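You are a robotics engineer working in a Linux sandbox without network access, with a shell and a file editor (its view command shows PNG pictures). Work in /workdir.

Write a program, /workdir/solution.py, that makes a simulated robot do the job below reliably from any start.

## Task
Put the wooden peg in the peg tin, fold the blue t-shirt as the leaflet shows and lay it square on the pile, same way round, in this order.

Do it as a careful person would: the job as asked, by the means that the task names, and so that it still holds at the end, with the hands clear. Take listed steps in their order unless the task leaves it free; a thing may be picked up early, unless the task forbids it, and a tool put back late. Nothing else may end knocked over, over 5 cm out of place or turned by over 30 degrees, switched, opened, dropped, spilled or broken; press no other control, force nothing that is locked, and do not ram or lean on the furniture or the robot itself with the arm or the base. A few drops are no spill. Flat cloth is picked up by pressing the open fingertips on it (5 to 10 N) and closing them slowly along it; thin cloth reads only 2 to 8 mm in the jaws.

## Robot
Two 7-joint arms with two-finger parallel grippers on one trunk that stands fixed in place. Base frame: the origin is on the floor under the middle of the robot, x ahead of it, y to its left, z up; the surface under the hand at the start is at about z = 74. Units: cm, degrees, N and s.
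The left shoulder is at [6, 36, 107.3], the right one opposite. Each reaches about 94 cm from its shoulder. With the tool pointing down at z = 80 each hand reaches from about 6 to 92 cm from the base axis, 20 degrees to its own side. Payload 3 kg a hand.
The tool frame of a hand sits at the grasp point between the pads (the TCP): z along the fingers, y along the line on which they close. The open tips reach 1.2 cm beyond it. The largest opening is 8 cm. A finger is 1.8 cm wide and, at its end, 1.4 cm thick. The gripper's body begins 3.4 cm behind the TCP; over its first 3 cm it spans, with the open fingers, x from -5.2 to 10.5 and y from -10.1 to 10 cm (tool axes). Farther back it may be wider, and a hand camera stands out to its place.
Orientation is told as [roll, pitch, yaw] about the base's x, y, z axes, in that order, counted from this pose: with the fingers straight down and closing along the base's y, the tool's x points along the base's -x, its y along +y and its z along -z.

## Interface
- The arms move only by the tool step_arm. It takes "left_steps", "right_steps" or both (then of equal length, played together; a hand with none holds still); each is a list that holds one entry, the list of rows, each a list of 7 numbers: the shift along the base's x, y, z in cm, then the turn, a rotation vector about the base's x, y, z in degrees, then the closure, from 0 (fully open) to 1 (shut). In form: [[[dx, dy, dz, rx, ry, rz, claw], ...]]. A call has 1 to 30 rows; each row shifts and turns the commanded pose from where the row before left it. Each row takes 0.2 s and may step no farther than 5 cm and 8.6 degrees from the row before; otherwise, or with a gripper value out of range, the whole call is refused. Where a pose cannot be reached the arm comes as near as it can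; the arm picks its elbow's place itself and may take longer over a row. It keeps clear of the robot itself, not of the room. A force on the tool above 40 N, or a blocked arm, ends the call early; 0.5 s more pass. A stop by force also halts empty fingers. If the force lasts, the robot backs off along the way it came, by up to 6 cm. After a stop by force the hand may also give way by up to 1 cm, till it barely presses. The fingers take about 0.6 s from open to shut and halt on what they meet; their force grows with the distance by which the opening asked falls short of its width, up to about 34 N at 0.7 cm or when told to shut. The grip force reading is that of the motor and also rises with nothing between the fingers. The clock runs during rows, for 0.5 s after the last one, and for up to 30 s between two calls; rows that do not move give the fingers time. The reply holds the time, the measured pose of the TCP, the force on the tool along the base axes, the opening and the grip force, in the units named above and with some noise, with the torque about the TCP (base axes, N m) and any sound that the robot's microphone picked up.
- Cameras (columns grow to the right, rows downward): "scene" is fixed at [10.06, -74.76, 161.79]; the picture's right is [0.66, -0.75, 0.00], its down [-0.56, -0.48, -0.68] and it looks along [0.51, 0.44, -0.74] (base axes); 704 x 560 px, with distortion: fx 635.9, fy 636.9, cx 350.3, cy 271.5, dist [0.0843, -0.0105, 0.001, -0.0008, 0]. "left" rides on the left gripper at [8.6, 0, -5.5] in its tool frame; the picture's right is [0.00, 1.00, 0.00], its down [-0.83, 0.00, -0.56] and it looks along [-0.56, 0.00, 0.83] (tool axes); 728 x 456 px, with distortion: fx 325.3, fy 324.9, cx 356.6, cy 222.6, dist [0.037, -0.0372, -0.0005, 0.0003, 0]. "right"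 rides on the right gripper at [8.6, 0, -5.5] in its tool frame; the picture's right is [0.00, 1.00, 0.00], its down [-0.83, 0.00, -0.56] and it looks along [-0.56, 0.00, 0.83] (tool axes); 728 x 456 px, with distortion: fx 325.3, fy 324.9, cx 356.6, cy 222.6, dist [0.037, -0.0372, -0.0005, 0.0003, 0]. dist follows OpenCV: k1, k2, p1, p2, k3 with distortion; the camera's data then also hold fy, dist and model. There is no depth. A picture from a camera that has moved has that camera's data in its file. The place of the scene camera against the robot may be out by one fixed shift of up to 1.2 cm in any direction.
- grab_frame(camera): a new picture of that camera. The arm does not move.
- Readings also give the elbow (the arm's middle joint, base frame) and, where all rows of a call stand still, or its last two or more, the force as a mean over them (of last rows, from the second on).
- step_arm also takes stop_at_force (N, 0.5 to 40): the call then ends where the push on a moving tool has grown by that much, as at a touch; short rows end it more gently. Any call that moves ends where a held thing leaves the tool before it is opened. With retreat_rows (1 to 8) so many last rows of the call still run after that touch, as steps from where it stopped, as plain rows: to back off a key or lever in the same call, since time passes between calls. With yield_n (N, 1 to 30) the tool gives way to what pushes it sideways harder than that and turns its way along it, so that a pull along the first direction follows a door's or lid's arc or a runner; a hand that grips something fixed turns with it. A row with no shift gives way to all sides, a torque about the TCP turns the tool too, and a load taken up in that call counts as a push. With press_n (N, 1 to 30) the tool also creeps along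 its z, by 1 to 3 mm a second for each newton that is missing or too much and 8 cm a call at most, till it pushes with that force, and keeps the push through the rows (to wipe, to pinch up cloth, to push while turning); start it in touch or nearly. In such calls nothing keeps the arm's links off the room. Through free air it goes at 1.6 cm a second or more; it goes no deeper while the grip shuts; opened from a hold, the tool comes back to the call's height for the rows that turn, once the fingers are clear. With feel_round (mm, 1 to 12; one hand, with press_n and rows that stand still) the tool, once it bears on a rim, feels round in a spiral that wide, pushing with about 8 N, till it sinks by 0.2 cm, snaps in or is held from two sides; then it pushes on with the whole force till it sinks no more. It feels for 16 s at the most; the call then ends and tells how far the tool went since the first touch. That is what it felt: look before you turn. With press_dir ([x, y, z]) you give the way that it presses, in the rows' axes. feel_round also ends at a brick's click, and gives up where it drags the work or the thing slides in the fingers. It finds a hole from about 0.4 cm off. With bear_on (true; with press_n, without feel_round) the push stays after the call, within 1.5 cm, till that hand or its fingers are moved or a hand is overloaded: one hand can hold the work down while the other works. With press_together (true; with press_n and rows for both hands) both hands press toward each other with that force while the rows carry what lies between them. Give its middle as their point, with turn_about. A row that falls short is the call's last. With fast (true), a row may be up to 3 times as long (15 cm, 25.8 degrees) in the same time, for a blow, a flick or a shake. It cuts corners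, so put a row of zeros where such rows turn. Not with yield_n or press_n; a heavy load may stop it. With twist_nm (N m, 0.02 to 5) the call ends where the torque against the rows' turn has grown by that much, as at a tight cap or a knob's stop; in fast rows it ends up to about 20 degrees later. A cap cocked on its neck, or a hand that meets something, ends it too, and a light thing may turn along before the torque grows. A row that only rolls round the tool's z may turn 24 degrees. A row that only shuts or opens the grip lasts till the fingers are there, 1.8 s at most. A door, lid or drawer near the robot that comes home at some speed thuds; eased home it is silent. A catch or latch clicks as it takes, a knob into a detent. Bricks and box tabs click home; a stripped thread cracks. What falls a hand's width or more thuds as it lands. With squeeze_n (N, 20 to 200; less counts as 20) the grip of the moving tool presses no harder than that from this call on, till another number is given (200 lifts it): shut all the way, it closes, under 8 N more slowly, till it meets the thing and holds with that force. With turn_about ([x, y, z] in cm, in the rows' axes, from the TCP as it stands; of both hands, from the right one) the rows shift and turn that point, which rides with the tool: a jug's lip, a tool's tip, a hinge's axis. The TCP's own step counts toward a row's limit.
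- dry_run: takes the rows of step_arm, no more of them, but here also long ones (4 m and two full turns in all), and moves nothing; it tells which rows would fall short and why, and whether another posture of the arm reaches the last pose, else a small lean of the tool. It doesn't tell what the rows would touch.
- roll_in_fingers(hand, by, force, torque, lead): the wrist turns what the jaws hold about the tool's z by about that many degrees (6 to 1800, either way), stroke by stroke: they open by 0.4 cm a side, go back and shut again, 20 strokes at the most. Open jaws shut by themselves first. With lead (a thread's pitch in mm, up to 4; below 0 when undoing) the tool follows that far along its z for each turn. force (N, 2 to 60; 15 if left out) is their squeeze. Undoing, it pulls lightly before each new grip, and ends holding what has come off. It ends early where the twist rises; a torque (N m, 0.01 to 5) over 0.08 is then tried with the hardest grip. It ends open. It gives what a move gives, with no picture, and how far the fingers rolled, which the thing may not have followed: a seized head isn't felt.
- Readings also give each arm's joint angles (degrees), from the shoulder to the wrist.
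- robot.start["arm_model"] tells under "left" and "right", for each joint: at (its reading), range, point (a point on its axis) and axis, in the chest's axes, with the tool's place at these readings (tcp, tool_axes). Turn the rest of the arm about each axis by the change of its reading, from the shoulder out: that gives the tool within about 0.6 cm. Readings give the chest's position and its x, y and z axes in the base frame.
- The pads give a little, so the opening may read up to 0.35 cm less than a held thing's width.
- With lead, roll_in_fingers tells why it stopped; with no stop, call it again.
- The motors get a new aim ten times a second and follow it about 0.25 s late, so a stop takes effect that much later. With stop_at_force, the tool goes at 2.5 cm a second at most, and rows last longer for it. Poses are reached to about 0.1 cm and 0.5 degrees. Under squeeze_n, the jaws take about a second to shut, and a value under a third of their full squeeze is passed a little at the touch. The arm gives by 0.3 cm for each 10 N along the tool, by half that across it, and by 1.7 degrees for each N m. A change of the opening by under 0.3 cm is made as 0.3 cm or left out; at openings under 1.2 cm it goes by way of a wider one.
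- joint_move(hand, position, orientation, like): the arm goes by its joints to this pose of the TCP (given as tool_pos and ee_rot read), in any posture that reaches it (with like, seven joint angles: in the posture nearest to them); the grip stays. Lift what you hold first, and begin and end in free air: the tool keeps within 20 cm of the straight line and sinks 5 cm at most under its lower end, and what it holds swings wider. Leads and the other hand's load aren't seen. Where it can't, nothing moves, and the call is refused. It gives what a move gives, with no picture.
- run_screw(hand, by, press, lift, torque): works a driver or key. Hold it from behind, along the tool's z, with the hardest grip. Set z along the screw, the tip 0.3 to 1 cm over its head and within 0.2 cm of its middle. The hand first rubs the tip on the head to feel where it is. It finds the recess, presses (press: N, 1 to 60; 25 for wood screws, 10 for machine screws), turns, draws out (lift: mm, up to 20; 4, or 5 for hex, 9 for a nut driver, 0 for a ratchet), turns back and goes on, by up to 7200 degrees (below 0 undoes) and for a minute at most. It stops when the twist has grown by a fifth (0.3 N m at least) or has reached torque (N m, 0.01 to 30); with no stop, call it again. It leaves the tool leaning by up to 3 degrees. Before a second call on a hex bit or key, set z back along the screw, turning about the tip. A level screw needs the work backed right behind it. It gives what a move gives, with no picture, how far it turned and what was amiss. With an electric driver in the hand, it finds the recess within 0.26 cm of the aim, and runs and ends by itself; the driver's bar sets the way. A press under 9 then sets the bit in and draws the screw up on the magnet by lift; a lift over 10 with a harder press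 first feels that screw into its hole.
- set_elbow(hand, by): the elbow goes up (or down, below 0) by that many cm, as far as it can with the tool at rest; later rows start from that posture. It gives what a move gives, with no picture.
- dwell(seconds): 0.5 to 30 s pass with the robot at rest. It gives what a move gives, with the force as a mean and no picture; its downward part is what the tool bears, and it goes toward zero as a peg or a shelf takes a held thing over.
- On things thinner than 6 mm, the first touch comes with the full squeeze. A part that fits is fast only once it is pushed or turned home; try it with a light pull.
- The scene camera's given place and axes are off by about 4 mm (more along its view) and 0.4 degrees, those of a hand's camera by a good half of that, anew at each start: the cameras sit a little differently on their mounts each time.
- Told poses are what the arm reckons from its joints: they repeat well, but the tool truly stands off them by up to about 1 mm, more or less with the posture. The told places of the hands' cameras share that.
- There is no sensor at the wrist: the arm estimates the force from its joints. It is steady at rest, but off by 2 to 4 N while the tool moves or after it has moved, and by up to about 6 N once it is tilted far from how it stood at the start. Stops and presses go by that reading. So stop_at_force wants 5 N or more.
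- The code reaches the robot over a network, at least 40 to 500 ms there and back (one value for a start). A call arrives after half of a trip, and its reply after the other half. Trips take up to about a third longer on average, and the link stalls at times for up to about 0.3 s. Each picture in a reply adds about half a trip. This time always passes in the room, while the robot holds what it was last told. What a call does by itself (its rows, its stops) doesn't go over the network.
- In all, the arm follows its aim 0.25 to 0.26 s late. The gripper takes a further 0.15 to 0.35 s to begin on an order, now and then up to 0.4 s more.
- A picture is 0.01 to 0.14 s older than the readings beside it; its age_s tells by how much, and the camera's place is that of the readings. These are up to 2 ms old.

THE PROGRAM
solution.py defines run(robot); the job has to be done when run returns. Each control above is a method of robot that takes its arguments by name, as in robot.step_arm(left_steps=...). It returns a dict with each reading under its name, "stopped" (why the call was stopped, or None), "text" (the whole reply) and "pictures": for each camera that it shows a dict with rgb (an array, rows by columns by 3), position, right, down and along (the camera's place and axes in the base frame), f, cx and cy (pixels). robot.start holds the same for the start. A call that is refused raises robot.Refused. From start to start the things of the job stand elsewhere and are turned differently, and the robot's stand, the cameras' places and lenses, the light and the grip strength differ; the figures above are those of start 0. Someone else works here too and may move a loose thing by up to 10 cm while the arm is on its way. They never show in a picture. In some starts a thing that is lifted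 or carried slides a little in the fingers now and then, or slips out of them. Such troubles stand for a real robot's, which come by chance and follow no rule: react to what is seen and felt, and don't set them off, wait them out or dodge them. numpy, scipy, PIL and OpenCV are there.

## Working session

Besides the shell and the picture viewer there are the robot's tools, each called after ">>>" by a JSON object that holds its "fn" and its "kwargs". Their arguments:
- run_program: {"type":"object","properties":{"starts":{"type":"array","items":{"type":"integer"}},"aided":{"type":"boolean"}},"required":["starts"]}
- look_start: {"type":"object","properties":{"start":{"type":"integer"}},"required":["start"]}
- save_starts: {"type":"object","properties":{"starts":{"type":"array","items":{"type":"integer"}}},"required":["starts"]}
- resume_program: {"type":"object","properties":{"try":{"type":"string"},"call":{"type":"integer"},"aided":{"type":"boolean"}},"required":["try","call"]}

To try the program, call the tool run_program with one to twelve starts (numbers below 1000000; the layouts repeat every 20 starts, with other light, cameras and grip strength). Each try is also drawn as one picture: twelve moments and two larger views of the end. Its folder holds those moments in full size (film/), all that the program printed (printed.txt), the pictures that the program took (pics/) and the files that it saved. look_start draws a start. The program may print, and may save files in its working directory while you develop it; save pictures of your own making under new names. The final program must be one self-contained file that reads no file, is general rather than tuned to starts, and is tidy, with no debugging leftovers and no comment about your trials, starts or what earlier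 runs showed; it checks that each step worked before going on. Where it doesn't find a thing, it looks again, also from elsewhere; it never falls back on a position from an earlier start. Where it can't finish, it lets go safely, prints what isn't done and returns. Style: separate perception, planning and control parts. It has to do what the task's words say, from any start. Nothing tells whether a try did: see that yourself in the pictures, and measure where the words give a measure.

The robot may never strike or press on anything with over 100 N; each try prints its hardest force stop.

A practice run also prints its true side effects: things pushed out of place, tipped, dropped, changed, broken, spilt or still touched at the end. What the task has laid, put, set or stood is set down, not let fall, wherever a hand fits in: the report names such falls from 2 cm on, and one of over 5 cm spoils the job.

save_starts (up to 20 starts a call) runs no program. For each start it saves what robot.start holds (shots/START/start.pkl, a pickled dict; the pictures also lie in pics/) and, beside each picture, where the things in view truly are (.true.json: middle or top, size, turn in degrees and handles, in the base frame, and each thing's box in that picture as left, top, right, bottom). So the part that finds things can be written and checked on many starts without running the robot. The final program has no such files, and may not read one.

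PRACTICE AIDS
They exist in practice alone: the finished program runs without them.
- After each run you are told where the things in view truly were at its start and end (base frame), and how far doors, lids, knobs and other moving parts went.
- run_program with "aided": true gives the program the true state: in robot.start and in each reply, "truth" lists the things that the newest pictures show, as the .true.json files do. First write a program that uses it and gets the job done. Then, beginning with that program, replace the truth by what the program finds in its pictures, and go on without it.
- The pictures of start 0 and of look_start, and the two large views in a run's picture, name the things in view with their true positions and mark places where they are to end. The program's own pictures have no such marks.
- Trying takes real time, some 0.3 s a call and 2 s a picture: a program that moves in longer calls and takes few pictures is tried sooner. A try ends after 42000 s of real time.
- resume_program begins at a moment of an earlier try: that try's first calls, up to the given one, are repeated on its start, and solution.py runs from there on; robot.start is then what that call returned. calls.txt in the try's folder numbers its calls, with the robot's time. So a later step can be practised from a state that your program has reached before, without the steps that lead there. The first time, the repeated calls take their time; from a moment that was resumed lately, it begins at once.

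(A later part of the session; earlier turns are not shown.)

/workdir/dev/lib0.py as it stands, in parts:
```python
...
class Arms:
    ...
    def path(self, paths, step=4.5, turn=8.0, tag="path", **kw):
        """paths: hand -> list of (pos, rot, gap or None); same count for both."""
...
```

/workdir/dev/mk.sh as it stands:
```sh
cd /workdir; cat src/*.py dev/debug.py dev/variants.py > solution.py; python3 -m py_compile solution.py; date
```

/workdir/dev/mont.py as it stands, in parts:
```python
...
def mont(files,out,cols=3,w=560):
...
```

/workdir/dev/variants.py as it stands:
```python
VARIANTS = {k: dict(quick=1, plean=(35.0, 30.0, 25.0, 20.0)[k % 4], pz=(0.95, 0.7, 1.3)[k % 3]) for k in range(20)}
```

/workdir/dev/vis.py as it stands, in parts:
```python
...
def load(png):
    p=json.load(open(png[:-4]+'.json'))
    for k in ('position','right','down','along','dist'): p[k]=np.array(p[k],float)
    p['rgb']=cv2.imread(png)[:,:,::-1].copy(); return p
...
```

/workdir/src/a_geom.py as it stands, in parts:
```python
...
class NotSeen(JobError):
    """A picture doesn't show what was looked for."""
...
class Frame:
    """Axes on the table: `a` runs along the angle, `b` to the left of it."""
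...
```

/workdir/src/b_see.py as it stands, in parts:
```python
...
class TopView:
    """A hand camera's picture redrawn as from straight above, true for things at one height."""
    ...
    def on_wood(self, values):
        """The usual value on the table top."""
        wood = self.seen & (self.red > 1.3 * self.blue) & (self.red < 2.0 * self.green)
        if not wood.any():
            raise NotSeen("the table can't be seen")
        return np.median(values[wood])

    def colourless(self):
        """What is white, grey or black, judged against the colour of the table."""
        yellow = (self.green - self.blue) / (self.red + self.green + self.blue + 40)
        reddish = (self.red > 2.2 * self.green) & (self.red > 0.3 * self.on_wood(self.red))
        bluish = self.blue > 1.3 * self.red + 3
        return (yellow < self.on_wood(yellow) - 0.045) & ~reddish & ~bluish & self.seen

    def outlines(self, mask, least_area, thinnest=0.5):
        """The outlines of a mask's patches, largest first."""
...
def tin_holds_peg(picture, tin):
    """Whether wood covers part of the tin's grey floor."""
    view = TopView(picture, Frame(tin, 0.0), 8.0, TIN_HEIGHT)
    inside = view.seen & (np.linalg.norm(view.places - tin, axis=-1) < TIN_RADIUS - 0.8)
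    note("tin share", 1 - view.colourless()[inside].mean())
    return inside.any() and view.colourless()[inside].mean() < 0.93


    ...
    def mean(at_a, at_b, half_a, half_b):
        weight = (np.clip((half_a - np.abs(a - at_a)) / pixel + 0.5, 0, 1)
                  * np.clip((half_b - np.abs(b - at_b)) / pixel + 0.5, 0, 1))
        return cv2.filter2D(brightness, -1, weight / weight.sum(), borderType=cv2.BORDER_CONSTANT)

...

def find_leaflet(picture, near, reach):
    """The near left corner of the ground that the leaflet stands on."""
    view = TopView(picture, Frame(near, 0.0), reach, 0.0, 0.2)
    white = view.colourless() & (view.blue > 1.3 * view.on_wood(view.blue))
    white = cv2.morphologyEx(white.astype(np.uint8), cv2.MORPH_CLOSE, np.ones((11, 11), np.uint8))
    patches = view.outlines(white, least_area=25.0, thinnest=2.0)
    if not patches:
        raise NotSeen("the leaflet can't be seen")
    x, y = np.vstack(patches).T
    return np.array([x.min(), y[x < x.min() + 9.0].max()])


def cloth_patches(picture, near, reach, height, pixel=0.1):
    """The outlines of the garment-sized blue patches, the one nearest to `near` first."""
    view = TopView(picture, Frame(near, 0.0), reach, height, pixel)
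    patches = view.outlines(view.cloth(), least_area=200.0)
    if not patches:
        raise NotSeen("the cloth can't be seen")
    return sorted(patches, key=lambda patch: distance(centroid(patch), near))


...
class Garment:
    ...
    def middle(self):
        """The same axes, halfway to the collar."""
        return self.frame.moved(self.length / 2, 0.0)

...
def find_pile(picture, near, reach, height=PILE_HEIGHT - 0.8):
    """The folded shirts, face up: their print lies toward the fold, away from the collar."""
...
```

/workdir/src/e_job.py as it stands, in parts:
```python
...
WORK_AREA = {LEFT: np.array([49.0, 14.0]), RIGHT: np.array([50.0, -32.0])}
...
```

```bash
cd /workdir && cat src/e_job.py
```

```text
# ----------------------------------------------------------------- the job

ATTEMPTS = 3
# Other places to look from when a thing isn't seen: shifts along x and y, and up.
OTHER_VIEWS = ((0.0, 0.0, 0.0), (7.0, 0.0, 8.0), (-6.0, -9.0, 4.0), (4.0, 9.0, 4.0))
WORK_AREA = {LEFT: np.array([49.0, 14.0]), RIGHT: np.array([50.0, -32.0])}


class Job:
    def __init__(self, arms):
        self.arms = arms
        self.tin = self.room = self.shirt = self.pile = None

    # Looking

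    def look(self, hand, centre, height, find, yaw=0.0):
        """Looks down on a place, and again from elsewhere, till `find` makes out its thing."""
        for *shift, rise in OTHER_VIEWS:
            pose = viewing_pose(centre + shift, height + rise, yaw)
            if self.arms.holds(hand):
                self.arms.carry({hand: [pose]})
            else:
                self.arms.follow({LEFT: [PARK], hand: [pose.opened(MAX_GAP)]})
            try:
                return find(self.arms.picture(hand))
            except NotSeen as error:
                note("NOT SEEN", error)
                failure = error
        raise failure

    def look_at_shirt(self, name, centre, height, thickness, measure, yaw=0.0):
        """Measures the shirt from straight above, following it if it lies elsewhere."""
        def find(picture):
            shirt = measure(cloth_patches(picture, centre, 0.85 * height, thickness)[0])
            show(name, picture, shirt, thickness)
            return shirt

        for _ in range(ATTEMPTS):
            self.shirt = self.look(RIGHT, centre, height, find, yaw)
            if distance(self.shirt.middle.origin, centre) < 4.0:
                return
            centre = self.shirt.middle.origin

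    def look_at_long_shirt(self, name, frame, side, half_width):
        """Measures the shirt before its hem is folded, with its axis taken from one side."""
        self.look_at_shirt(name, frame.point(self.shirt.length / 2, 0.0), 48.0, 0.5, lambda outline:
                           Garment(outline, frame).squared_to_side(side, half_width))

    def look_at_strip(self, name, frame):
        self.look_at_shirt(name, frame.point(self.shirt.length / 2, 0.0), 48.0, 0.7, lambda outline:
                           Garment(outline, frame).squared(FOLDED_SIDES))

    def look_at_packet(self, name, middle, yaw):
        self.look_at_shirt(name, middle.origin, 38.0, 1.3, lambda outline:
                           garment_along(outline, middle.angle).squared(FOLDED_SIDES), yaw)

    def look_at_pile(self, centre, yaw=0.0):
        for _ in range(ATTEMPTS):
            def find(picture):
                pile = find_pile(picture, centre, 30.0)
                show("pile", picture, pile, 3.4)
                return pile
            self.pile = self.look(RIGHT, centre + 5.0 * heading(yaw), 42.0, find, yaw)
            if distance(self.pile.middle.origin, centre) < 4.0:
                return
            centre = self.pile.middle.origin

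    def survey(self):
        """Finds the spread shirt, the pile and the leaflet behind them."""
        centre = WORK_AREA[RIGHT]

        def find(picture):
            pile = find_pile(picture, centre, 55.0)
            return (find_spread_shirt(picture, centre, 55.0), pile,
                    find_leaflet(picture, pile.middle.origin + [30.0, 15.0], (20.0, 45.0)))

        shirt, self.pile, leaflet = self.look(RIGHT, centre, 58.0, find)
        self.shirt = shirt
        self.look_at_shirt("flat", shirt.middle.origin, 50.0, 0.3, lambda outline:
                           Garment(outline, shirt.frame).squared(BELOW_SLEEVES))
        self.room = Room(self.tin, leaflet, self.shirt.outline[:, 0].min())
        note(self.room, self.pile.middle)

    # The peg

    def put_peg_in_tin(self):
        centre = WORK_AREA[LEFT]
        for _ in range(2 * ATTEMPTS):
            self.tin = self.look(LEFT, centre, 48.0, lambda picture: find_tin(picture, centre, 34.0))
            peg = self.look(LEFT, centre, 48.0,
                            lambda picture: find_peg(picture, centre, 34.0, self.tin))
            hand = hand_for_peg(peg, self.tin)
            done = self.pick_up_peg(hand, peg) and self.set_peg_down(hand)
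            if hand == RIGHT:
                self.arms.follow({RIGHT: [viewing_pose(WORK_AREA[RIGHT], 58.0)]})
            if done:
                return
        raise JobError("the peg didn't get into the tin")

    def pick_up_peg(self, hand, seen):
        """Returns False if the peg has moved away, was missed or slipped out."""
        arms = self.arms
        peg = self.look(hand, seen.origin, 26.0,
                        lambda picture: find_peg(picture, seen.origin, 18.0, self.tin))
        grip = peg_grip(hand, peg)
        arms.follow({hand: [grip.at_height(8.0)]})
        try:
            now = find_peg(arms.picture(hand), peg.origin, 8.0, self.tin)
        except NotSeen:
            return False
        if distance(now.origin, peg.origin) > 1.3 or abs(wrap(now.angle - peg.angle, 180.0)) > 12:
            return False
        arms.follow({hand: [grip.at_height(3.0)]})
        arms.feel_along({hand: [grip]}, 10.0)
        arms.set_gap((hand,), 0.0)
        lifted = Pose(above(peg.origin, 14.0), attitude(azimuth(hand, peg.origin)))
        if abs(arms.gap(hand) - 2 * PEG_RADIUS) > 0.7:
            arms.set_gap((hand,), grip.gap)
            arms.follow({hand: [grip.at_height(10.0)]})
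            return False
        return arms.carry({hand: [grip.at_height(10.0).opened(0.0), viewing_pose(peg.origin, 26.0)]})

    def set_peg_down(self, hand):
        """Returns whether the peg is seen in the tin afterwards."""
        arms = self.arms

        def find(picture):
            return find_tin(picture, self.tin, 18.0)

        for _ in range(ATTEMPTS):
            self.tin = self.look(hand, self.tin, 30.0, find, tin_yaw(hand, self.tin))
            entry = peg_put(hand, self.tin, 3.0)
            if not (arms.holds(hand) and arms.carry({hand: [entry.shifted(up=4.0)]})):
                break
            try:
                if distance(find(arms.picture(hand)), self.tin) > 1.0:
                    continue
            except NotSeen:
                continue
            arms.feel_along({hand: [entry, peg_put(hand, self.tin, 0.0)]}, 7.0)
            arms.set_gap((hand,), 2 * PEG_RADIUS + 1.0)
            arms.follow({hand: [arms.pose(hand).shifted(up=up) for up in (1.5, 9.0)]})
            break
        else:
            raise JobError("the tin doesn't stay where it is seen")
        self.tin = self.look(hand, self.tin, 26.0, find, tin_yaw(hand, self.tin))
        return tin_holds_peg(arms.picture(hand), self.tin)

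    # Handling cloth

    def reach_in(self, poses):
        """The left hand goes in low first, so that the right arm can pass over it."""
        for hand, pose in poses.items():
            self.arms.follow({hand: [pose.at_height(11.0), pose]})

    def pair_up(self, pinches, frame):
        """Brings the hands back to back from the two sides."""
        self.arms.follow({hand: [pinch.pose(9.0).opened(MAX_GAP).shifted(
            frame.vector(0.0, 6.0 * SIDE_OF[hand]) - 5.0 * heading(pinch.outward))]
            for hand, pinch in pinches.items()})

    def take(self, pinches):
        """Pinches the cloth, again and deeper with a hand that gets too little of it."""
        arms, pinches = self.arms, dict(pinches)
        hands = list(pinches)
        for _ in range(ATTEMPTS):
            arms.follow({hand: [pinches[hand].pose(2.5).opened(MAX_GAP)] for hand in hands})
            for hand in hands:
                pinch = pinches[hand]
                offset = cloth_edge_offset(arms.picture(hand), pinch.edge, pinch.outward,
                                           pinch.thickness / 2)
                note("edge offset", hand, offset)
                if offset is not None:
                    pinches[hand] = replace(pinch, edge=pinch.edge + offset * heading(pinch.outward))
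            arms.follow({hand: [pinches[hand].pose(clearance) for clearance in (
                2.2, 1.8, 1.4, 0.8, 0.5 - 0.4 * pinches[hand].thickness)] for hand in hands})
            arms.press(hands, V["force"], 5 + int(pinch.thickness))
            arms.pinch({hand: pinches[hand] for hand in hands}, V["force"])
            snap(arms, *hands)
            hands = [hand for hand in hands if arms.gap(hand) < pinches[hand].least_gap]
            if not hands:
                return pinches
            note("PINCH AGAIN", hands)
            arms.follow({hand: [arms.pose(hand).shifted(up=1.0)] for hand in hands})
            arms.set_gap(hands, MAX_GAP)
            for hand in hands:
                pinches[hand] = replace(pinches[hand], bite=pinches[hand].bite + 0.5)
        raise JobError("the fingers don't get hold of the cloth")

    def slide_shirt(self, place, side):
        """Slides the shirt under both hands; returns False if it is near enough as it lies."""
        arms, frame = self.arms, self.shirt.frame
        poses = sliding_poses(self.shirt, side)
        if all(distance(pose.carried(frame, place).tip, pose.tip) < 1.2 for pose in poses.values()):
            return False
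        self.reach_in({hand: pose.at_height(4.0) for hand, pose in poses.items()})
        arms.follow({hand: [pose] for hand, pose in poses.items()})
        arms.press(HANDS, 5.0)
        arms.press_along({hand: [pose.carried(frame, frame.toward(place, part)) for part in parts(3)]
                          for hand, pose in poses.items()}, 5.0, 1.4, 3.0)
        arms.follow({hand: [arms.pose(hand).shifted(up=up) for up in (2.0, 9.0)] for hand in HANDS})
        return True

    # Folding

    def fold_shirt(self):
        self.survey()
        half_width = self.shirt.width(BELOW_SLEEVES) / 2
        side = first_side(self.room, self.shirt)
        self.fold_side(side, half_width)
        place = place_for_side_fold(self.room, self.shirt, -side)
        if self.slide_shirt(place, side):
            self.look_at_long_shirt("slid", place, -side, half_width)
        self.fold_side(-side, self.shirt.width(BELOW_SLEEVES) - half_width)
        self.shirt = self.shirt.squared(FOLDED_SIDES)
        self.fold_hem()

    def fold_side(self, side, other_half):
        """Folds one side in; the other side's edge lies `other_half` from the axis."""
        arms = self.arms
        for _ in range(ATTEMPTS):
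            frame, pinches = self.shirt.frame, side_pinches(self.shirt, side)
            self.reach_in({hand: pinch.pose(2.5).opened(MAX_GAP) for hand, pinch in pinches.items()})
            paths = side_fold_paths(frame, self.take(pinches), side)
            if not arms.carry(paths, 3.0):
                note("SLIP")
                arms.follow({hand: path[arms.progress(paths):] for hand, path in paths.items()}, 3.0)
            arms.let_go(paths, V["rel_gap"], frame.vector(0.0, -V["rel_len"] * side), -V["rel_sink"])
            self.look_at_long_shirt("side", frame, -side, other_half)
            if not side_pinches(self.shirt, side):
                return
        raise JobError("a side of the shirt doesn't stay folded in")

    def fold_hem(self):
        arms = self.arms
        for _ in range(ATTEMPTS):
            place, draw = place_for_hem_fold(self.room, self.shirt)
            if self.slide_shirt(place, 0):
                self.look_at_strip("strip", place)
            strip, pinches = self.shirt, hem_pinches(self.shirt)
            self.pair_up(pinches, strip.frame)
            paths = hem_fold_paths(strip, self.take(pinches), draw)
            if arms.carry(paths, 3.5):
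                break
            note("SLIP")
            self.lay_back(paths, strip.frame.vector(-3.0, 0.0))
            self.look_at_strip("strip", strip.frame)
        else:
            raise JobError("the hem keeps slipping out of the fingers")
        arms.let_go(HANDS, V["hrel_gap"], strip.frame.vector(V["hrel_len"], 0.0), -V["hrel_sink"])
        self.part_hands(strip.frame)
        self.look_at_packet("hem", strip.frame.moved(0.75 * strip.length - draw, 0.0), 0.0)
        if (abs(self.shirt.length - FOLDED_LENGTH) > 4.0
                or abs(self.shirt.width(FOLDED_SIDES) - FOLDED_WIDTH) > 4.0):
            raise JobError("the folded shirt doesn't have the leaflet's size")

    def lay_back(self, paths, outward):
        """After a slip, takes what is still held back to where it lay."""
        reached = self.arms.progress(paths)
        self.arms.follow({hand: path[reached::-1] for hand, path in paths.items()}, 3.0)
        self.arms.let_go(HANDS, 2.5, outward)

    def part_hands(self, frame):
        self.arms.follow({LEFT: [self.arms.pose(LEFT).shifted(frame.vector(-3.0, 14.0), 6.0)]})

    # Onto the pile

    def lay_on_pile(self):
        self.look_at_pile(self.pile.middle.origin)
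        meeting = plan_meeting(self.room, self.pile.middle)
        note(meeting, meeting.pile(), meeting.packet)
        self.turn_packet(turning_place(self.room, meeting), meeting.packet)
        self.push_pile([meeting.pile(part) for part in np.linspace(0, 1, 13)], -1)
        self.look_at_pile(meeting.pile().origin, 60.0)
        self.look_at_packet("turned", meeting.packet.moved(0.0, 0.0, 180.0), 60.0)
        self.turn_over(self.pile.middle)
        pile = self.pile
        self.look_at_shirt("laid", pile.middle.origin + [5, 0], 42.0, 5.2, lambda outline: Garment(outline, pile.frame)) if False else None
        picture = self.look(RIGHT, pile.middle.origin + 5 * heading(60), 42.0, lambda p: p, 60.0)
        show("laid", picture, Garment(cloth_patches(picture, pile.middle.origin, 30, 5.2)[0], pile.frame), 5.2); snap(self.arms, "scene")
        self.push_pile([meeting.pile(part) for part in np.linspace(1, 0, 13)], 1)
        picture = self.look(RIGHT, meeting.home.origin + 5 * heading(0), 42.0, lambda p: p, 0.0)
        show("end", picture, Garment(cloth_patches(picture, meeting.home.origin, 30, 5.2)[0], meeting.home.moved(-11, 0)), 5.2); snap(self.arms, "scene")

    def turn_packet(self, turning_place, goal):
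        """Turns the packet round under the fingertips, so that its fold lies away from the robot."""
        arms, middle = self.arms, self.shirt.middle
        yaw = middle.angle - 85.0
        turn = 1.04 * (goal.angle + 180.0 - middle.angle)  # the cloth lags behind the fingers
        pose = Pose(above(middle.origin, 1.6), attitude(yaw), MAX_GAP)
        arms.follow({RIGHT: [pose.at_height(12.0), pose.at_height(4.5), pose]})
        arms.press((RIGHT,), 4.0, 6)
        path = [Pose(above(turning_place, 0.0), attitude(yaw + turn * part))
                for part in np.linspace(0, 1, 4)]
        arms.press_along({RIGHT: path + [replace(path[-1], tip=above(goal.origin, 0.0))]},
                         4.0, 2.0, 8.0)
        arms.follow({RIGHT: [arms.pose(RIGHT).shifted(up=up) for up in (1.5, 4.0, 12.0)]})

    def push_pile(self, frames, side):
        """Pushes the pile from one side through these places of its middle."""
        arms = self.arms
        ready = pushing_pose(frames[0], side, 2.5)
        arms.follow({RIGHT: [ready.at_height(14.0), ready.at_height(4.0), ready.at_height(2.0), ready]})
        blocked = arms.feel_along({RIGHT: [pushing_pose(frame, side, 0.0) for frame in frames]}, 15.0, 4.0)
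        note("PUSH", blocked, arms.readings["right_wrist_force"], arms.readings["right_ft_torque"])
        away = frames[-1].vector(0.0, 3.0 * side)
        arms.follow({RIGHT: [arms.pose(RIGHT).shifted(away, up) for up in (0.5, 13.0)]})
        if blocked:
            raise JobError("the pile doesn't slide")

    def turn_over(self, pile):
        """Lifts the packet by its fold and lays it, collar first and face up, on the pile."""
        arms = self.arms
        for _ in range(ATTEMPTS):
            fold = Frame(self.shirt.frame.origin, wrap(self.shirt.frame.angle + 180.0))
            pinches = fold_pinches(fold)
            self.pair_up(pinches, fold)
            self.take(pinches)
            lifting = lifting_paths(fold)
            if arms.carry(lifting):
                break
            note("SLIP")
            self.lay_back(lifting, fold.vector(3.0, 0.0))
            self.part_hands(fold)
            self.look_at_packet("again", self.shirt.middle, 60.0)
        else:
            raise JobError("the folded shirt keeps slipping out of the fingers")
        if not arms.carry(laying_paths(fold, pile)):
            raise JobError("the folded shirt slipped out of the fingers")
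        arms.let_go(HANDS, V["lay_gap"], pile.vector(-4.0, 0.0), V["lay_up"])
        self.part_hands(pile)


def run(robot):
    arms = Arms(robot)
    job = Job(arms)
    arms.follow({LEFT: [viewing_pose(WORK_AREA[LEFT], 48.0)], RIGHT: [viewing_pose(WORK_AREA[RIGHT], 58.0)]})
    job.put_peg_in_tin()
    if V.get("quick"):
        job.survey()
        job.look_at_pile(job.pile.middle.origin)
        meeting = plan_meeting(job.room, job.pile.middle)
        note(meeting, meeting.pile(), meeting.packet)
        pickle.dump((job.shirt.outline, job.shirt.frame.origin, job.shirt.frame.angle, job.room.tin, job.room.leaflet, job.room.front, meeting.home.origin, meeting.home.angle), open("state.pkl", "wb"))
        job.push_pile([meeting.home.swung(-s, -s / 2) for s in np.linspace(0, 10, 6)], 1)
        return
    job.fold_shirt()
    job.lay_on_pile()
```

```bash
cd /workdir && cat dev/t_see.py dev/mont.py && ls runs | tail -20 && ls runs/010_start8
```

```text
import sys,glob,pickle,time,numpy as np,os
sys.path.insert(0,'/workdir'); os.chdir('/workdir/tmp'); import solution as S
os.chdir('/workdir')
log=[]; S.note=lambda *a: log.append(a)
def ld(d,n,gap):
    p,T=pickle.load(open(f'{d}/p_{n}.pkl','rb')); p['gap']=gap; p['rgb']=np.ascontiguousarray(p['rgb']); return p,T
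def tr(f):
    try: return f()
    except S.NotSeen: return None
for d in sorted(glob.glob('runs/010_start*')):
    out=d[9:]
    p,_=ld(d,'survey',8); t0=time.time(); pile=S.find_pile(p,S.WORK_AREA['right'],55.); sh=S.find_spread_shirt(p,S.WORK_AREA['right'],55.); lf=S.find_leaflet(p,pile.middle.origin+[30,15],(20.,45.))
    out+=' pile %s %.0f leaf %s %.1fs |'%(pile.middle.origin.round(1),pile.frame.angle,lf.round(1),time.time()-t0)
    for n,gap,reach in (('surveyL',8,34),('peg',8,18),('hover',4.5,8),('tin',1.5,18),('over',1.5,18),('done',8,18)):
        p,T=ld(d,n,gap); tin=np.array(T['peg tin']['centre'][:2]); peg=np.array(T['wooden peg']['centre'][:2])
        c=S.WORK_AREA['left'] if reach==34 else None
        out+=' '+n[:4]
        if n not in('peg','hover'):
            t=tr(lambda:S.find_tin(p,tin if c is None else c,reach)); out+=' T%.2f/%s'%(log[-1][1],'-' if t is None else '%.1f'%S.distance(t,tin))
        if n in('surveyL','done'): S.tin_holds_peg(p,tin); out+=' h%.2f'%log[-1][1]
        if n not in('tin','over'):
            t=tr(lambda:S.find_peg(p,peg if c is None else c,reach,tin)); out+=' P%.2f/%s'%(log[-1][1],'-' if t is None else '%.1f'%S.distance(t.origin,peg))
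    print(out)
import sys,glob,cv2,numpy as np,os
def mont(files,out,cols=3,w=560):
    h=int(w*float(os.environ.get("AR",0.7))); ims=[]
    for f in files:
        im=cv2.imread(f) if isinstance(f,str) else f
        s=min(w/im.shape[1],h/im.shape[0]); im=cv2.resize(im,None,fx=s,fy=s,interpolation=cv2.INTER_AREA)
        c=np.zeros((h,w,3),np.uint8); c[:im.shape[0],:im.shape[1]]=im[:h,:w]
        if isinstance(f,str): cv2.putText(c,f.replace('runs/','').replace('/pics','')[:-4],(3,14),0,0.5,(0,255,255),1)
        ims.append(c)
    while len(ims)%cols: ims.append(np.zeros_like(ims[0]))
    cv2.imwrite(out,np.vstack([np.hstack(ims[i:i+cols]) for i in range(0,len(ims),cols)]))
if __name__=='__main__':
    mont(sys.argv[3:],'tmp/m.png',int(sys.argv[1]),int(sys.argv[2]))
006_start16
006_start2
006_start4
006_start7
006_start9
007_start2
008_start2
009_start2
010_start0
010_start1
010_start10
010_start11
010_start2
010_start3
010_start4
010_start5
010_start6
010_start7
010_start8
010_start9
calls.txt
film
film.png
log.txt
p_done.pkl
p_grip.pkl
p_hover.pkl
p_in.pkl
p_over.pkl
p_peg.pkl
p_survey.pkl
p_surveyL.pkl
p_tin.pkl
pics
printed.txt
s_done.jpg
s_grip.jpg
s_hover.jpg
s_in.jpg
s_over.jpg
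s_peg.jpg
s_survey.jpg
s_surveyL.jpg
s_tin.jpg
solution.py
```

```bash
cd /workdir && cat > dev/t_leaf.py <<'E'
import sys,glob,pickle,time,numpy as np,os,cv2
sys.path.insert(0,'/workdir'); sys.path.insert(0,'/workdir/dev'); os.chdir('/workdir/tmp'); import solution as S
os.chdir('/workdir')
from mont import mont
S.note=lambda *a: None
ims=[]
for k in (0,8,9,4):
    d=f'runs/010_start{k}'
    p,T=pickle.load(open(f'{d}/p_survey.pkl','rb')); p['gap']=8; p['rgb']=np.ascontiguousarray(p['rgb'])
    pile=S.find_pile(p,S.WORK_AREA['right'],55.)
    view = S.TopView(p, S.Frame(pile.middle.origin+[30,15], 0.0), (20.,45.), 0.0, 0.2)
    white = view.colourless() & (view.blue > 1.3 * view.on_wood(view.blue))
    ims.append(p['rgb'][:,:,::-1].copy())
    im=np.hstack([view.rgb*view.seen[...,None], np.dstack([white*255,view.colourless()*255,white*0]).astype(np.uint8)])
    ims.append(np.ascontiguousarray(im.transpose(1,0,2)[::-1,::-1,::-1]))
    print(k,{n:v for n,v in T.items() if 'leaf' in n})
mont(ims,'tmp/m.png',4,480)
E
python3 dev/t_leaf.py
```

```text
0 {}
8 {}
9 {}
4 {}
```

View /workdir/tmp/m.png

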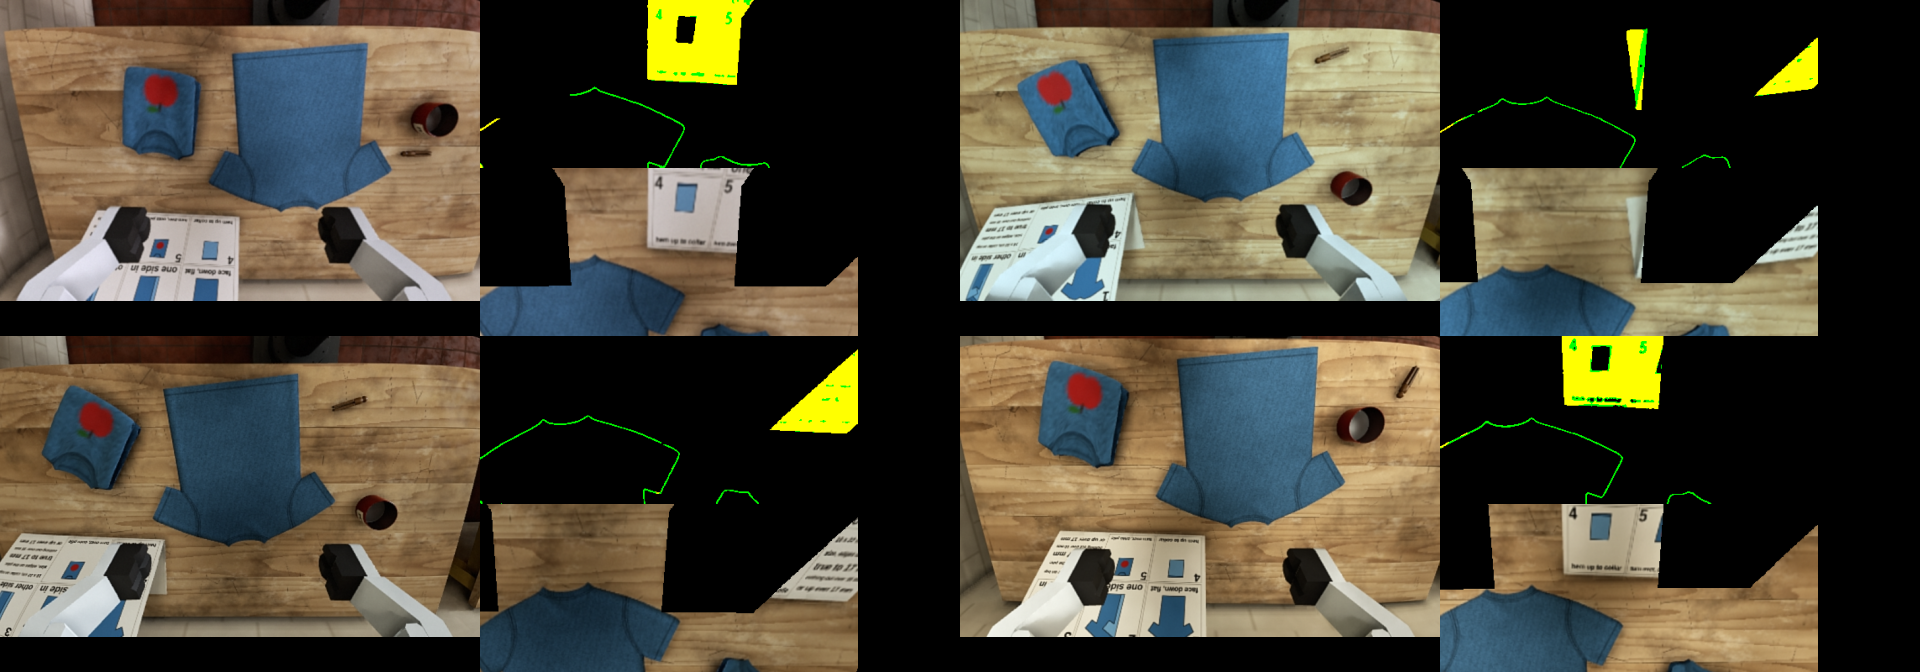

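```bash
cd /workdir && python3 - <<'E'
import re
s=open('src/b_see.py').read()
old=s[s.index('def find_leaflet'):s.index('def cloth_patches')]
new='''def find_leaflet(picture, near, reach):
    """The near left corner of the leaflet's ground, which ends where bare table is seen."""
    view = TopView(picture, Frame(near, 0.0), reach, 0.0, 0.2)
    white = view.colourless() & (view.blue > 1.3 * view.on_wood(view.blue))
    white = cv2.morphologyEx(white.astype(np.uint8), cv2.MORPH_CLOSE, np.ones((11, 11), np.uint8))
    patches = view.outlines(white, least_area=12.0, thinnest=1.2)
    if patches:
        x, y = np.vstack(patches).T
        beside = view.places[view.seen & (white == 0)] - [x.min() + 6.0, 0.0]
        beside = beside[(np.abs(beside[:, 0]) < 1.0) & (beside[:, 1] > y[x < x.min() + 9.0].max())]
        if len(beside):
            return np.array([x.min(), beside[:, 1].min()])
    raise NotSeen("the leaflet can't be seen")


'''
s=s.replace(old,new).replace('.mean() < 0.93','.mean() < 0.9')
open('src/b_see.py','w').write(s)
E
sh dev/mk.sh; python3 dev/t_see.py | cut -c1-80
```

```text
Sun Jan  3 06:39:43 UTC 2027
start0 pile [ 47.5 -50.7] -9 leaf [ 77.3 -30.5] 0.3s | surv T0.69/0.6 h0.00 P1.0
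start1 pile [ 51.4 -61.9] 20 leaf [ 70.  -40.1] 0.3s | surv T0.57/0.2 h0.02 P0.8
start10 pile [ 56.9 -65.8] -24 leaf [ 79.5 -37.8] 0.2s | surv T0.70/0.3 h0.00 P1
start11 pile [ 52.7 -64.4] -5 leaf [ 74.7 -30.8] 0.3s | surv T0.65/0.3 h0.04 P0.
start2 pile [ 50.1 -65.9] -19 leaf [ 70.1 -39.1] 0.3s | surv T0.69/0.1 h0.00 P0.
start3 pile [ 48.1 -60.9] 14 leaf [ 66.7 -45.7] 0.3s | surv T0.64/0.2 h0.03 P0.6
start4 pile [ 40.  -59.5] -18 leaf [ 72.6 -28.9] 0.3s | surv T0.75/0.4 h0.01 P0.
start5 pile [ 47.4 -63.3] -1 leaf [ 85.  -37.1] 0.3s | surv T0.57/0.2 h0.14 P0.8
start6 pile [ 45.  -64.9] 15 leaf [ 65.2 -45.9] 0.2s | surv T0.67/0.2 h0.02 P0.7
start7 pile [ 52.5 -62.3] 7 leaf [ 74.3 -32.3] 0.3s | surv T0.64/0.5 h0.00 P0.60
start8 pile [ 46.9 -63.6] 20 leaf [ 70.7 -49.4] 0.3s | surv T0.66/0.2 h0.01 P1.0
start9 pile [ 45.3 -68.2] -32 leaf [ 72.1 -52.2] 0.3s | surv T0.60/0.4 h0.08 P0.
```

>>> {"fn": "run_program", "kwargs": {"starts": [8,9,10,11,12,13,14,15,16,17,18,19], "aided": true}}

```text
start 8: the program ran to its end; ended at 47 s after 32 calls; force stops 0; side effects: none; picture: runs/011_start8/film.png
truly, at the start (base frame, cm): wooden peg middle [33.5, 1.8, 74.8], turned 20.0 degrees; peg tin middle [68.3, 11.4, 76.5], turned -154.0 degrees; blue t-shirt middle [52.1, -24.7, 74.2], its own corners (two of the hem, then the upper outer ends) [[29.7, -42.4, 74.2], [28.2, -9.1, 74.2], [62.4, 1.0, 74.3], [64.7, -49.4, 74.3]], the middle of its top edge [72.4, -23.7, 74.2], 100% lying open; folded blue t-shirt middle [47.4, -64.2, 77.1], turned -69.0 degrees; folded blue t-shirt middle [48.2, -63.3, 75.0], turned -72.0 degrees
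truly, at the end (base frame, cm): wooden peg middle [68.4, 11.4, 77.3], turned -19.0 degrees; peg tin middle [68.3, 11.5, 76.5], turned -154.0 degrees; blue t-shirt middle [52.1, -24.7, 74.2], its own corners (two of the hem, then the upper outer ends) [[29.7, -42.4, 74.2], [28.2, -9.1, 74.2], [62.4, 1.0, 74.3], [64.7, -49.4, 74.3]], the middle of its top edge [72.4, -23.7, 74.2], 100% lying open; folded blue t-shirt middle [47.7, -65.0, 77.1], turned -70.0 degrees; folded blue t-shirt middle [48.5, -64.0, 75.0], turned -73.0 degrees; t-shirt leaflet middle [82.9, -69.8, 87.3], turned -83.0 degrees
EXC JobError("the pile doesn't slide")

start 9: the program ran to its end; ended at 65 s after 44 calls; force stops 0; side effects: sr pile was pushed out of place; picture: runs/011_start9/film.png
truly, at the start (base frame, cm): wooden peg middle [36.3, -3.6, 74.8], turned -163.0 degrees; peg tin middle [64.4, 6.1, 76.5], turned 36.0 degrees; blue t-shirt middle [54.1, -30.9, 74.2], its own corners (two of the hem, then the upper outer ends) [[32.8, -49.9, 74.2], [29.4, -16.7, 74.2], [62.9, -4.6, 74.3], [68.1, -54.8, 74.3]], the middle of its top edge [74.3, -28.8, 74.2], 100% lying open; folded blue t-shirt middle [45.5, -68.8, 77.1], turned -121.0 degrees; folded blue t-shirt middle [46.4, -68.5, 75.0], turned -124.0 degrees
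truly, at the end (base frame, cm): wooden peg middle [64.5, 6.1, 77.4], turned 65.0 degrees; peg tin middle [64.5, 6.4, 76.5], turned 36.0 degrees; blue t-shirt middle [54.1, -30.9, 74.2], its own corners (two of the hem, then the upper outer ends) [[32.8, -49.9, 74.2], [29.4, -16.7, 74.2], [62.9, -4.6, 74.3], [68.1, -54.8, 74.3]], the middle of its top edge [74.3, -28.8, 74.2], 100% lying open; folded blue t-shirt middle [42.7, -73.1, 77.1], turned -124.0 degrees; folded blue t-shirt middle [43.5, -73.0, 75.0], turned -126.0 degrees; t-shirt leaflet middle [82.6, -74.2, 87.3], turned -93.0 degrees
EXC JobError("the pile doesn't slide")

start 10: the program ran to its end; ended at 32 s after 19 calls; force stops 0; side effects: none; picture: runs/011_start10/film.png
truly, at the start (base frame, cm): wooden peg middle [63.0, 6.4, 74.8], turned -130.0 degrees; peg tin middle [41.6, 15.1, 76.5], turned 33.0 degrees; blue t-shirt middle [55.3, -26.3, 74.2], its own corners (two of the hem, then the upper outer ends) [[33.2, -44.3, 74.2], [31.2, -11.1, 74.2], [65.3, -0.5, 74.3], [68.3, -50.8, 74.3]], the middle of its top edge [75.6, -25.1, 74.2], 100% lying open
truly, at the end (base frame, cm): wooden peg middle [71.6, 6.8, 74.8], turned -151.0 degrees; peg tin middle [41.6, 15.1, 76.5], turned 33.0 degrees; blue t-shirt middle [55.3, -26.3, 74.2], its own corners (two of the hem, then the upper outer ends) [[33.2, -44.3, 74.2], [31.2, -11.1, 74.2], [65.3, -0.5, 74.3], [68.3, -50.8, 74.3]], the middle of its top edge [75.6, -25.1, 74.2], 100% lying open
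EXC JobError("the left hand didn't get where it was sent")

start 11: the program ran to its end; ended at 54 s after 32 calls; force stops 0; side effects: none; picture: runs/011_start11/film.png
truly, at the start (base frame, cm): wooden peg middle [39.0, 12.1, 74.8], turned -69.0 degrees; peg tin middle [57.9, 12.7, 76.5], turned -174.0 degrees; blue t-shirt middle [49.8, -22.5, 74.2], its own corners (two of the hem, then the upper outer ends) [[27.4, -40.0, 74.2], [26.0, -6.8, 74.2], [60.2, 3.2, 74.3], [62.3, -47.2, 74.3]], the middle of its top edge [70.1, -21.6, 74.2], 100% lying open; folded blue t-shirt middle [52.8, -64.6, 77.1], turned -94.0 degrees
truly, at the end (base frame, cm): wooden peg middle [57.8, 12.9, 77.4], turned 156.0 degrees; peg tin middle [58.0, 12.9, 76.5], turned -173.0 degrees; blue t-shirt middle [49.8, -22.5, 74.2], its own corners (two of the hem, then the upper outer ends) [[27.4, -40.0, 74.2], [26.0, -6.8, 74.2], [60.2, 3.2, 74.3], [62.3, -47.2, 74.3]], the middle of its top edge [70.1, -21.6, 74.2], 100% lying open; folded blue t-shirt middle [52.6, -67.7, 77.1], turned -96.0 degrees; folded blue t-shirt middle [53.6, -68.0, 75.0], turned -98.0 degrees; t-shirt leaflet middle [83.6, -52.1, 87.3], turned -92.0 degrees
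EXC JobError("the pile doesn't slide")

start 12: the program ran to its end; ended at 51 s after 32 calls; force stops 1, the hardest at 40 N; side effects: none; picture: runs/011_start12/film.png
truly, at the start (base frame, cm): wooden peg middle [50.8, 20.5, 74.8], turned -100.0 degrees; peg tin middle [48.4, 11.3, 76.5], turned -138.0 degrees; blue t-shirt middle [50.1, -19.4, 74.2], its own corners (two of the hem, then the upper outer ends) [[28.2, -37.7, 74.2], [25.8, -4.5, 74.2], [59.8, 6.6, 74.3], [63.4, -43.8, 74.3]], the middle of its top edge [70.3, -18.0, 74.2], 100% lying open; t-shirt leaflet middle [82.6, -49.5, 87.3], turned -86.0 degrees; folded blue t-shirt middle [51.7, -59.1, 77.1], turned -80.0 degrees; folded blue t-shirt middle [52.8, -57.9, 75.0], turned -82.0 degrees
truly, at the end (base frame, cm): wooden peg middle [48.6, 11.0, 77.5], turned 148.0 degrees; peg tin middle [48.7, 11.6, 76.5], turned -139.0 degrees; blue t-shirt middle [50.1, -19.4, 74.2], its own corners (two of the hem, then the upper outer ends) [[28.2, -37.7, 74.2], [25.8, -4.5, 74.2], [59.8, 6.6, 74.3], [63.4, -43.8, 74.3]], the middle of its top edge [70.3, -18.0, 74.2], 100% lying open; folded blue t-shirt middle [52.1, -62.0, 77.1], turned -81.0 degrees; folded blue t-shirt middle [53.3, -60.9, 75.0], turned -84.0 degrees; t-shirt leaflet middle [82.6, -49.5, 87.3], turned -86.0 degrees
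EXC JobError("the pile doesn't slide")

start 13: the program ran to its end; ended at 58 s after 32 calls; force stops 0; side effects: sr pile was pushed out of place; picture: runs/011_start13/film.png
truly, at the start (base frame, cm): wooden peg middle [55.0, 8.1, 74.8], turned 0.0 degrees; peg tin middle [66.2, 23.1, 76.5], turned 12.0 degrees; blue t-shirt middle [60.1, -24.4, 74.2], its own corners (two of the hem, then the upper outer ends) [[38.2, -42.7, 74.2], [35.8, -9.5, 74.2], [69.8, 1.6, 74.3], [73.4, -48.8, 74.3]], the middle of its top edge [80.3, -23.0, 74.2], 100% lying open
truly, at the end (base frame, cm): wooden peg middle [65.8, 23.1, 77.4], turned -15.0 degrees; peg tin middle [66.2, 23.1, 76.5], turned 12.0 degrees; blue t-shirt middle [60.1, -24.4, 74.2], its own corners (two of the hem, then the upper outer ends) [[38.2, -42.7, 74.2], [35.8, -9.5, 74.2], [69.8, 1.6, 74.3], [73.4, -48.8, 74.3]], the middle of its top edge [80.3, -23.0, 74.2], 100% lying open; folded blue t-shirt middle [64.3, -75.7, 77.1], turned -67.0 degrees; folded blue t-shirt middle [65.2, -74.9, 75.0], turned -70.0 degrees; t-shirt leaflet middle [93.4, -56.5, 87.3], turned -85.0 degrees

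start 14: the program ran to its end; ended at 38 s after 25 calls; force stops 0; side effects: sr peg is still touched; picture: runs/011_start14/film.png
truly, at the start (base frame, cm): wooden peg middle [50.1, 22.2, 74.8], turned 172.0 degrees; peg tin middle [41.1, 20.1, 76.5], turned 55.0 degrees; blue t-shirt middle [58.6, -14.6, 74.2], its own corners (two of the hem, then the upper outer ends) [[37.0, -33.2, 74.2], [34.1, 0.0, 74.2], [67.9, 11.5, 74.3], [72.2, -38.8, 74.3]], the middle of its top edge [78.8, -12.9, 74.2], 100% lying open
truly, at the end (base frame, cm): wooden peg middle [29.7, 18.5, 83.3], turned 148.0 degrees; peg tin middle [40.8, 20.2, 76.5], turned 54.0 degrees; blue t-shirt middle [58.6, -14.6, 74.2], its own corners (two of the hem, then the upper outer ends) [[37.0, -33.2, 74.2], [34.1, 0.0, 74.2], [67.9, 11.5, 74.3], [72.2, -38.8, 74.3]], the middle of its top edge [78.8, -12.9, 74.2], 100% lying open
EXC JobError("the tin doesn't stay where it is seen")

start 15: the program ran to its end; ended at 29 s after 25 calls; force stops 0; side effects: sr peg is still touched; picture: runs/011_start15/film.png
truly, at the start (base frame, cm): wooden peg middle [33.9, 16.9, 74.8], turned 93.0 degrees; peg tin middle [42.7, 26.7, 76.5], turned 179.0 degrees; blue t-shirt middle [50.1, -19.4, 74.2], its own corners (two of the hem, then the upper outer ends) [[28.2, -37.7, 74.2], [25.8, -4.5, 74.2], [59.8, 6.6, 74.3], [63.4, -43.8, 74.3]], the middle of its top edge [70.3, -18.0, 74.2], 100% lying open
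truly, at the end (base frame, cm): wooden peg middle [42.3, 25.2, 83.8], turned -14.0 degrees; peg tin middle [43.0, 26.8, 76.5], turned 179.0 degrees; blue t-shirt middle [50.1, -19.4, 74.2], its own corners (two of the hem, then the upper outer ends) [[28.2, -37.7, 74.2], [25.8, -4.5, 74.2], [59.8, 6.6, 74.3], [63.4, -43.8, 74.3]], the middle of its top edge [70.3, -18.0, 74.2], 100% lying open
EXC JobError("the tin doesn't stay where it is seen")

start 16: the program ran to its end; ended at 51 s after 32 calls; force stops 0; side effects: sr pile was pushed out of place; picture: runs/011_start16/film.png
truly, at the start (base frame, cm): wooden peg middle [45.5, 19.9, 74.8], turned 160.0 degrees; peg tin middle [57.4, 2.2, 76.5], turned 166.0 degrees; blue t-shirt middle [62.9, -25.6, 74.2], its own corners (two of the hem, then the upper outer ends) [[40.3, -43.0, 74.2], [39.2, -9.7, 74.2], [73.6, 0.1, 74.3], [75.2, -50.4, 74.3]], the middle of its top edge [83.2, -24.9, 74.2], 100% lying open; folded blue t-shirt middle [56.4, -65.6, 77.1], turned -100.0 degrees; folded blue t-shirt middle [57.4, -65.8, 75.0], turned -103.0 degrees
truly, at the end (base frame, cm): wooden peg middle [57.4, 2.1, 77.4], turned 147.0 degrees; peg tin middle [57.5, 2.3, 76.5], turned 165.0 degrees; blue t-shirt middle [62.9, -25.6, 74.2], its own corners (two of the hem, then the upper outer ends) [[40.3, -43.0, 74.2], [39.2, -9.7, 74.2], [73.6, 0.1, 74.3], [75.2, -50.4, 74.3]], the middle of its top edge [83.2, -24.9, 74.2], 100% lying open; folded blue t-shirt middle [54.0, -75.9, 77.1], turned -106.0 degrees; folded blue t-shirt middle [55.0, -75.8, 75.0], turned -109.0 degrees; t-shirt leaflet middle [91.1, -70.4, 87.3], turned -97.0 degrees

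start 17: the program ran to its end; ended at 63 s after 32 calls; force stops 0; side effects: none; picture: runs/011_start17/film.png
truly, at the start (base frame, cm): wooden peg middle [47.3, 23.9, 74.8], turned -23.0 degrees; peg tin middle [58.8, 26.1, 76.5], turned 62.0 degrees; blue t-shirt middle [47.1, -10.4, 74.2], its own corners (two of the hem, then the upper outer ends) [[25.5, -29.1, 74.2], [22.6, 4.1, 74.2], [56.3, 15.7, 74.3], [60.8, -34.6, 74.3]], the middle of its top edge [67.3, -8.6, 74.2], 100% lying open
truly, at the end (base frame, cm): wooden peg middle [58.6, 25.6, 77.6], turned 171.0 degrees; peg tin middle [59.0, 26.5, 76.5], turned 62.0 degrees; blue t-shirt middle [47.1, -10.4, 74.2], its own corners (two of the hem, then the upper outer ends) [[25.5, -29.1, 74.2], [22.6, 4.1, 74.2], [56.3, 15.7, 74.3], [60.8, -34.6, 74.3]], the middle of its top edge [67.3, -8.6, 74.2], 100% lying open; folded blue t-shirt middle [40.9, -59.9, 77.1], turned -77.0 degrees; folded blue t-shirt middle [41.9, -58.7, 75.0], turned -79.0 degrees; t-shirt leaflet middle [81.5, -54.4, 87.3], turned -102.0 degrees
EXC JobError("the pile doesn't slide")

start 18: the program ran to its end; ended at 50 s after 32 calls; force stops 0; side effects: none; picture: runs/011_start18/film.png
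truly, at the start (base frame, cm): wooden peg middle [30.7, 26.1, 74.8], turned 29.0 degrees; peg tin middle [52.2, 19.8, 76.5], turned 130.0 degrees; blue t-shirt middle [49.4, -16.1, 74.2], its own corners (two of the hem, then the upper outer ends) [[27.0, -33.7, 74.2], [25.6, -0.4, 74.2], [59.8, 9.6, 74.3], [62.0, -40.8, 74.3]], the middle of its top edge [69.7, -15.2, 74.2], 100% lying open; t-shirt leaflet middle [78.7, -56.1, 87.3], turned -90.0 degrees; folded blue t-shirt middle [42.4, -52.8, 77.1], turned -101.0 degrees; folded blue t-shirt middle [43.4, -53.0, 75.0], turned -104.0 degrees
truly, at the end (base frame, cm): wooden peg middle [52.3, 20.0, 77.3], turned -14.0 degrees; peg tin middle [52.3, 20.0, 76.5], turned 130.0 degrees; blue t-shirt middle [49.4, -16.1, 74.2], its own corners (two of the hem, then the upper outer ends) [[27.0, -33.7, 74.2], [25.6, -0.4, 74.2], [59.8, 9.6, 74.3], [62.0, -40.8, 74.3]], the middle of its top edge [69.7, -15.2, 74.2], 100% lying open; folded blue t-shirt middle [41.7, -55.8, 77.1], turned -103.0 degrees; folded blue t-shirt middle [42.7, -55.9, 75.0], turned -106.0 degrees; t-shirt leaflet middle [78.7, -56.1, 87.3], turned -90.0 degrees
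EXC JobError("the pile doesn't slide")

start 19: the program ran to its end; ended at 51 s after 32 calls; force stops 0; side effects: sr pile was pushed out of place; picture: runs/011_start19/film.png
truly, at the start (base frame, cm): wooden peg middle [44.0, -0.4, 74.8], turned -68.0 degrees; peg tin middle [33.9, 17.1, 76.5], turned -100.0 degrees; blue t-shirt middle [48.2, -24.3, 74.2], its own corners (two of the hem, then the upper outer ends) [[26.2, -42.5, 74.2], [24.0, -9.3, 74.2], [58.0, 1.6, 74.3], [61.4, -48.8, 74.3]], the middle of its top edge [68.5, -23.0, 74.2], 100% lying open; folded blue t-shirt middle [45.6, -66.7, 77.1], turned -75.0 degrees; folded blue t-shirt middle [46.5, -65.5, 75.0], turned -77.0 degrees; t-shirt leaflet middle [84.2, -54.6, 87.3], turned -86.0 degrees
truly, at the end (base frame, cm): wooden peg middle [34.1, 16.9, 77.4], turned 147.0 degrees; peg tin middle [34.0, 17.2, 76.5], turned -100.0 degrees; blue t-shirt middle [48.2, -24.3, 74.2], its own corners (two of the hem, then the upper outer ends) [[26.2, -42.5, 74.2], [24.0, -9.3, 74.2], [58.0, 1.6, 74.3], [61.4, -48.8, 74.3]], the middle of its top edge [68.5, -23.0, 74.2], 100% lying open; folded blue t-shirt middle [47.9, -76.9, 77.1], turned -80.0 degrees; folded blue t-shirt middle [49.0, -75.7, 75.0], turned -83.0 degrees; t-shirt leaflet middle [84.2, -54.6, 87.3], turned -86.0 degrees
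```

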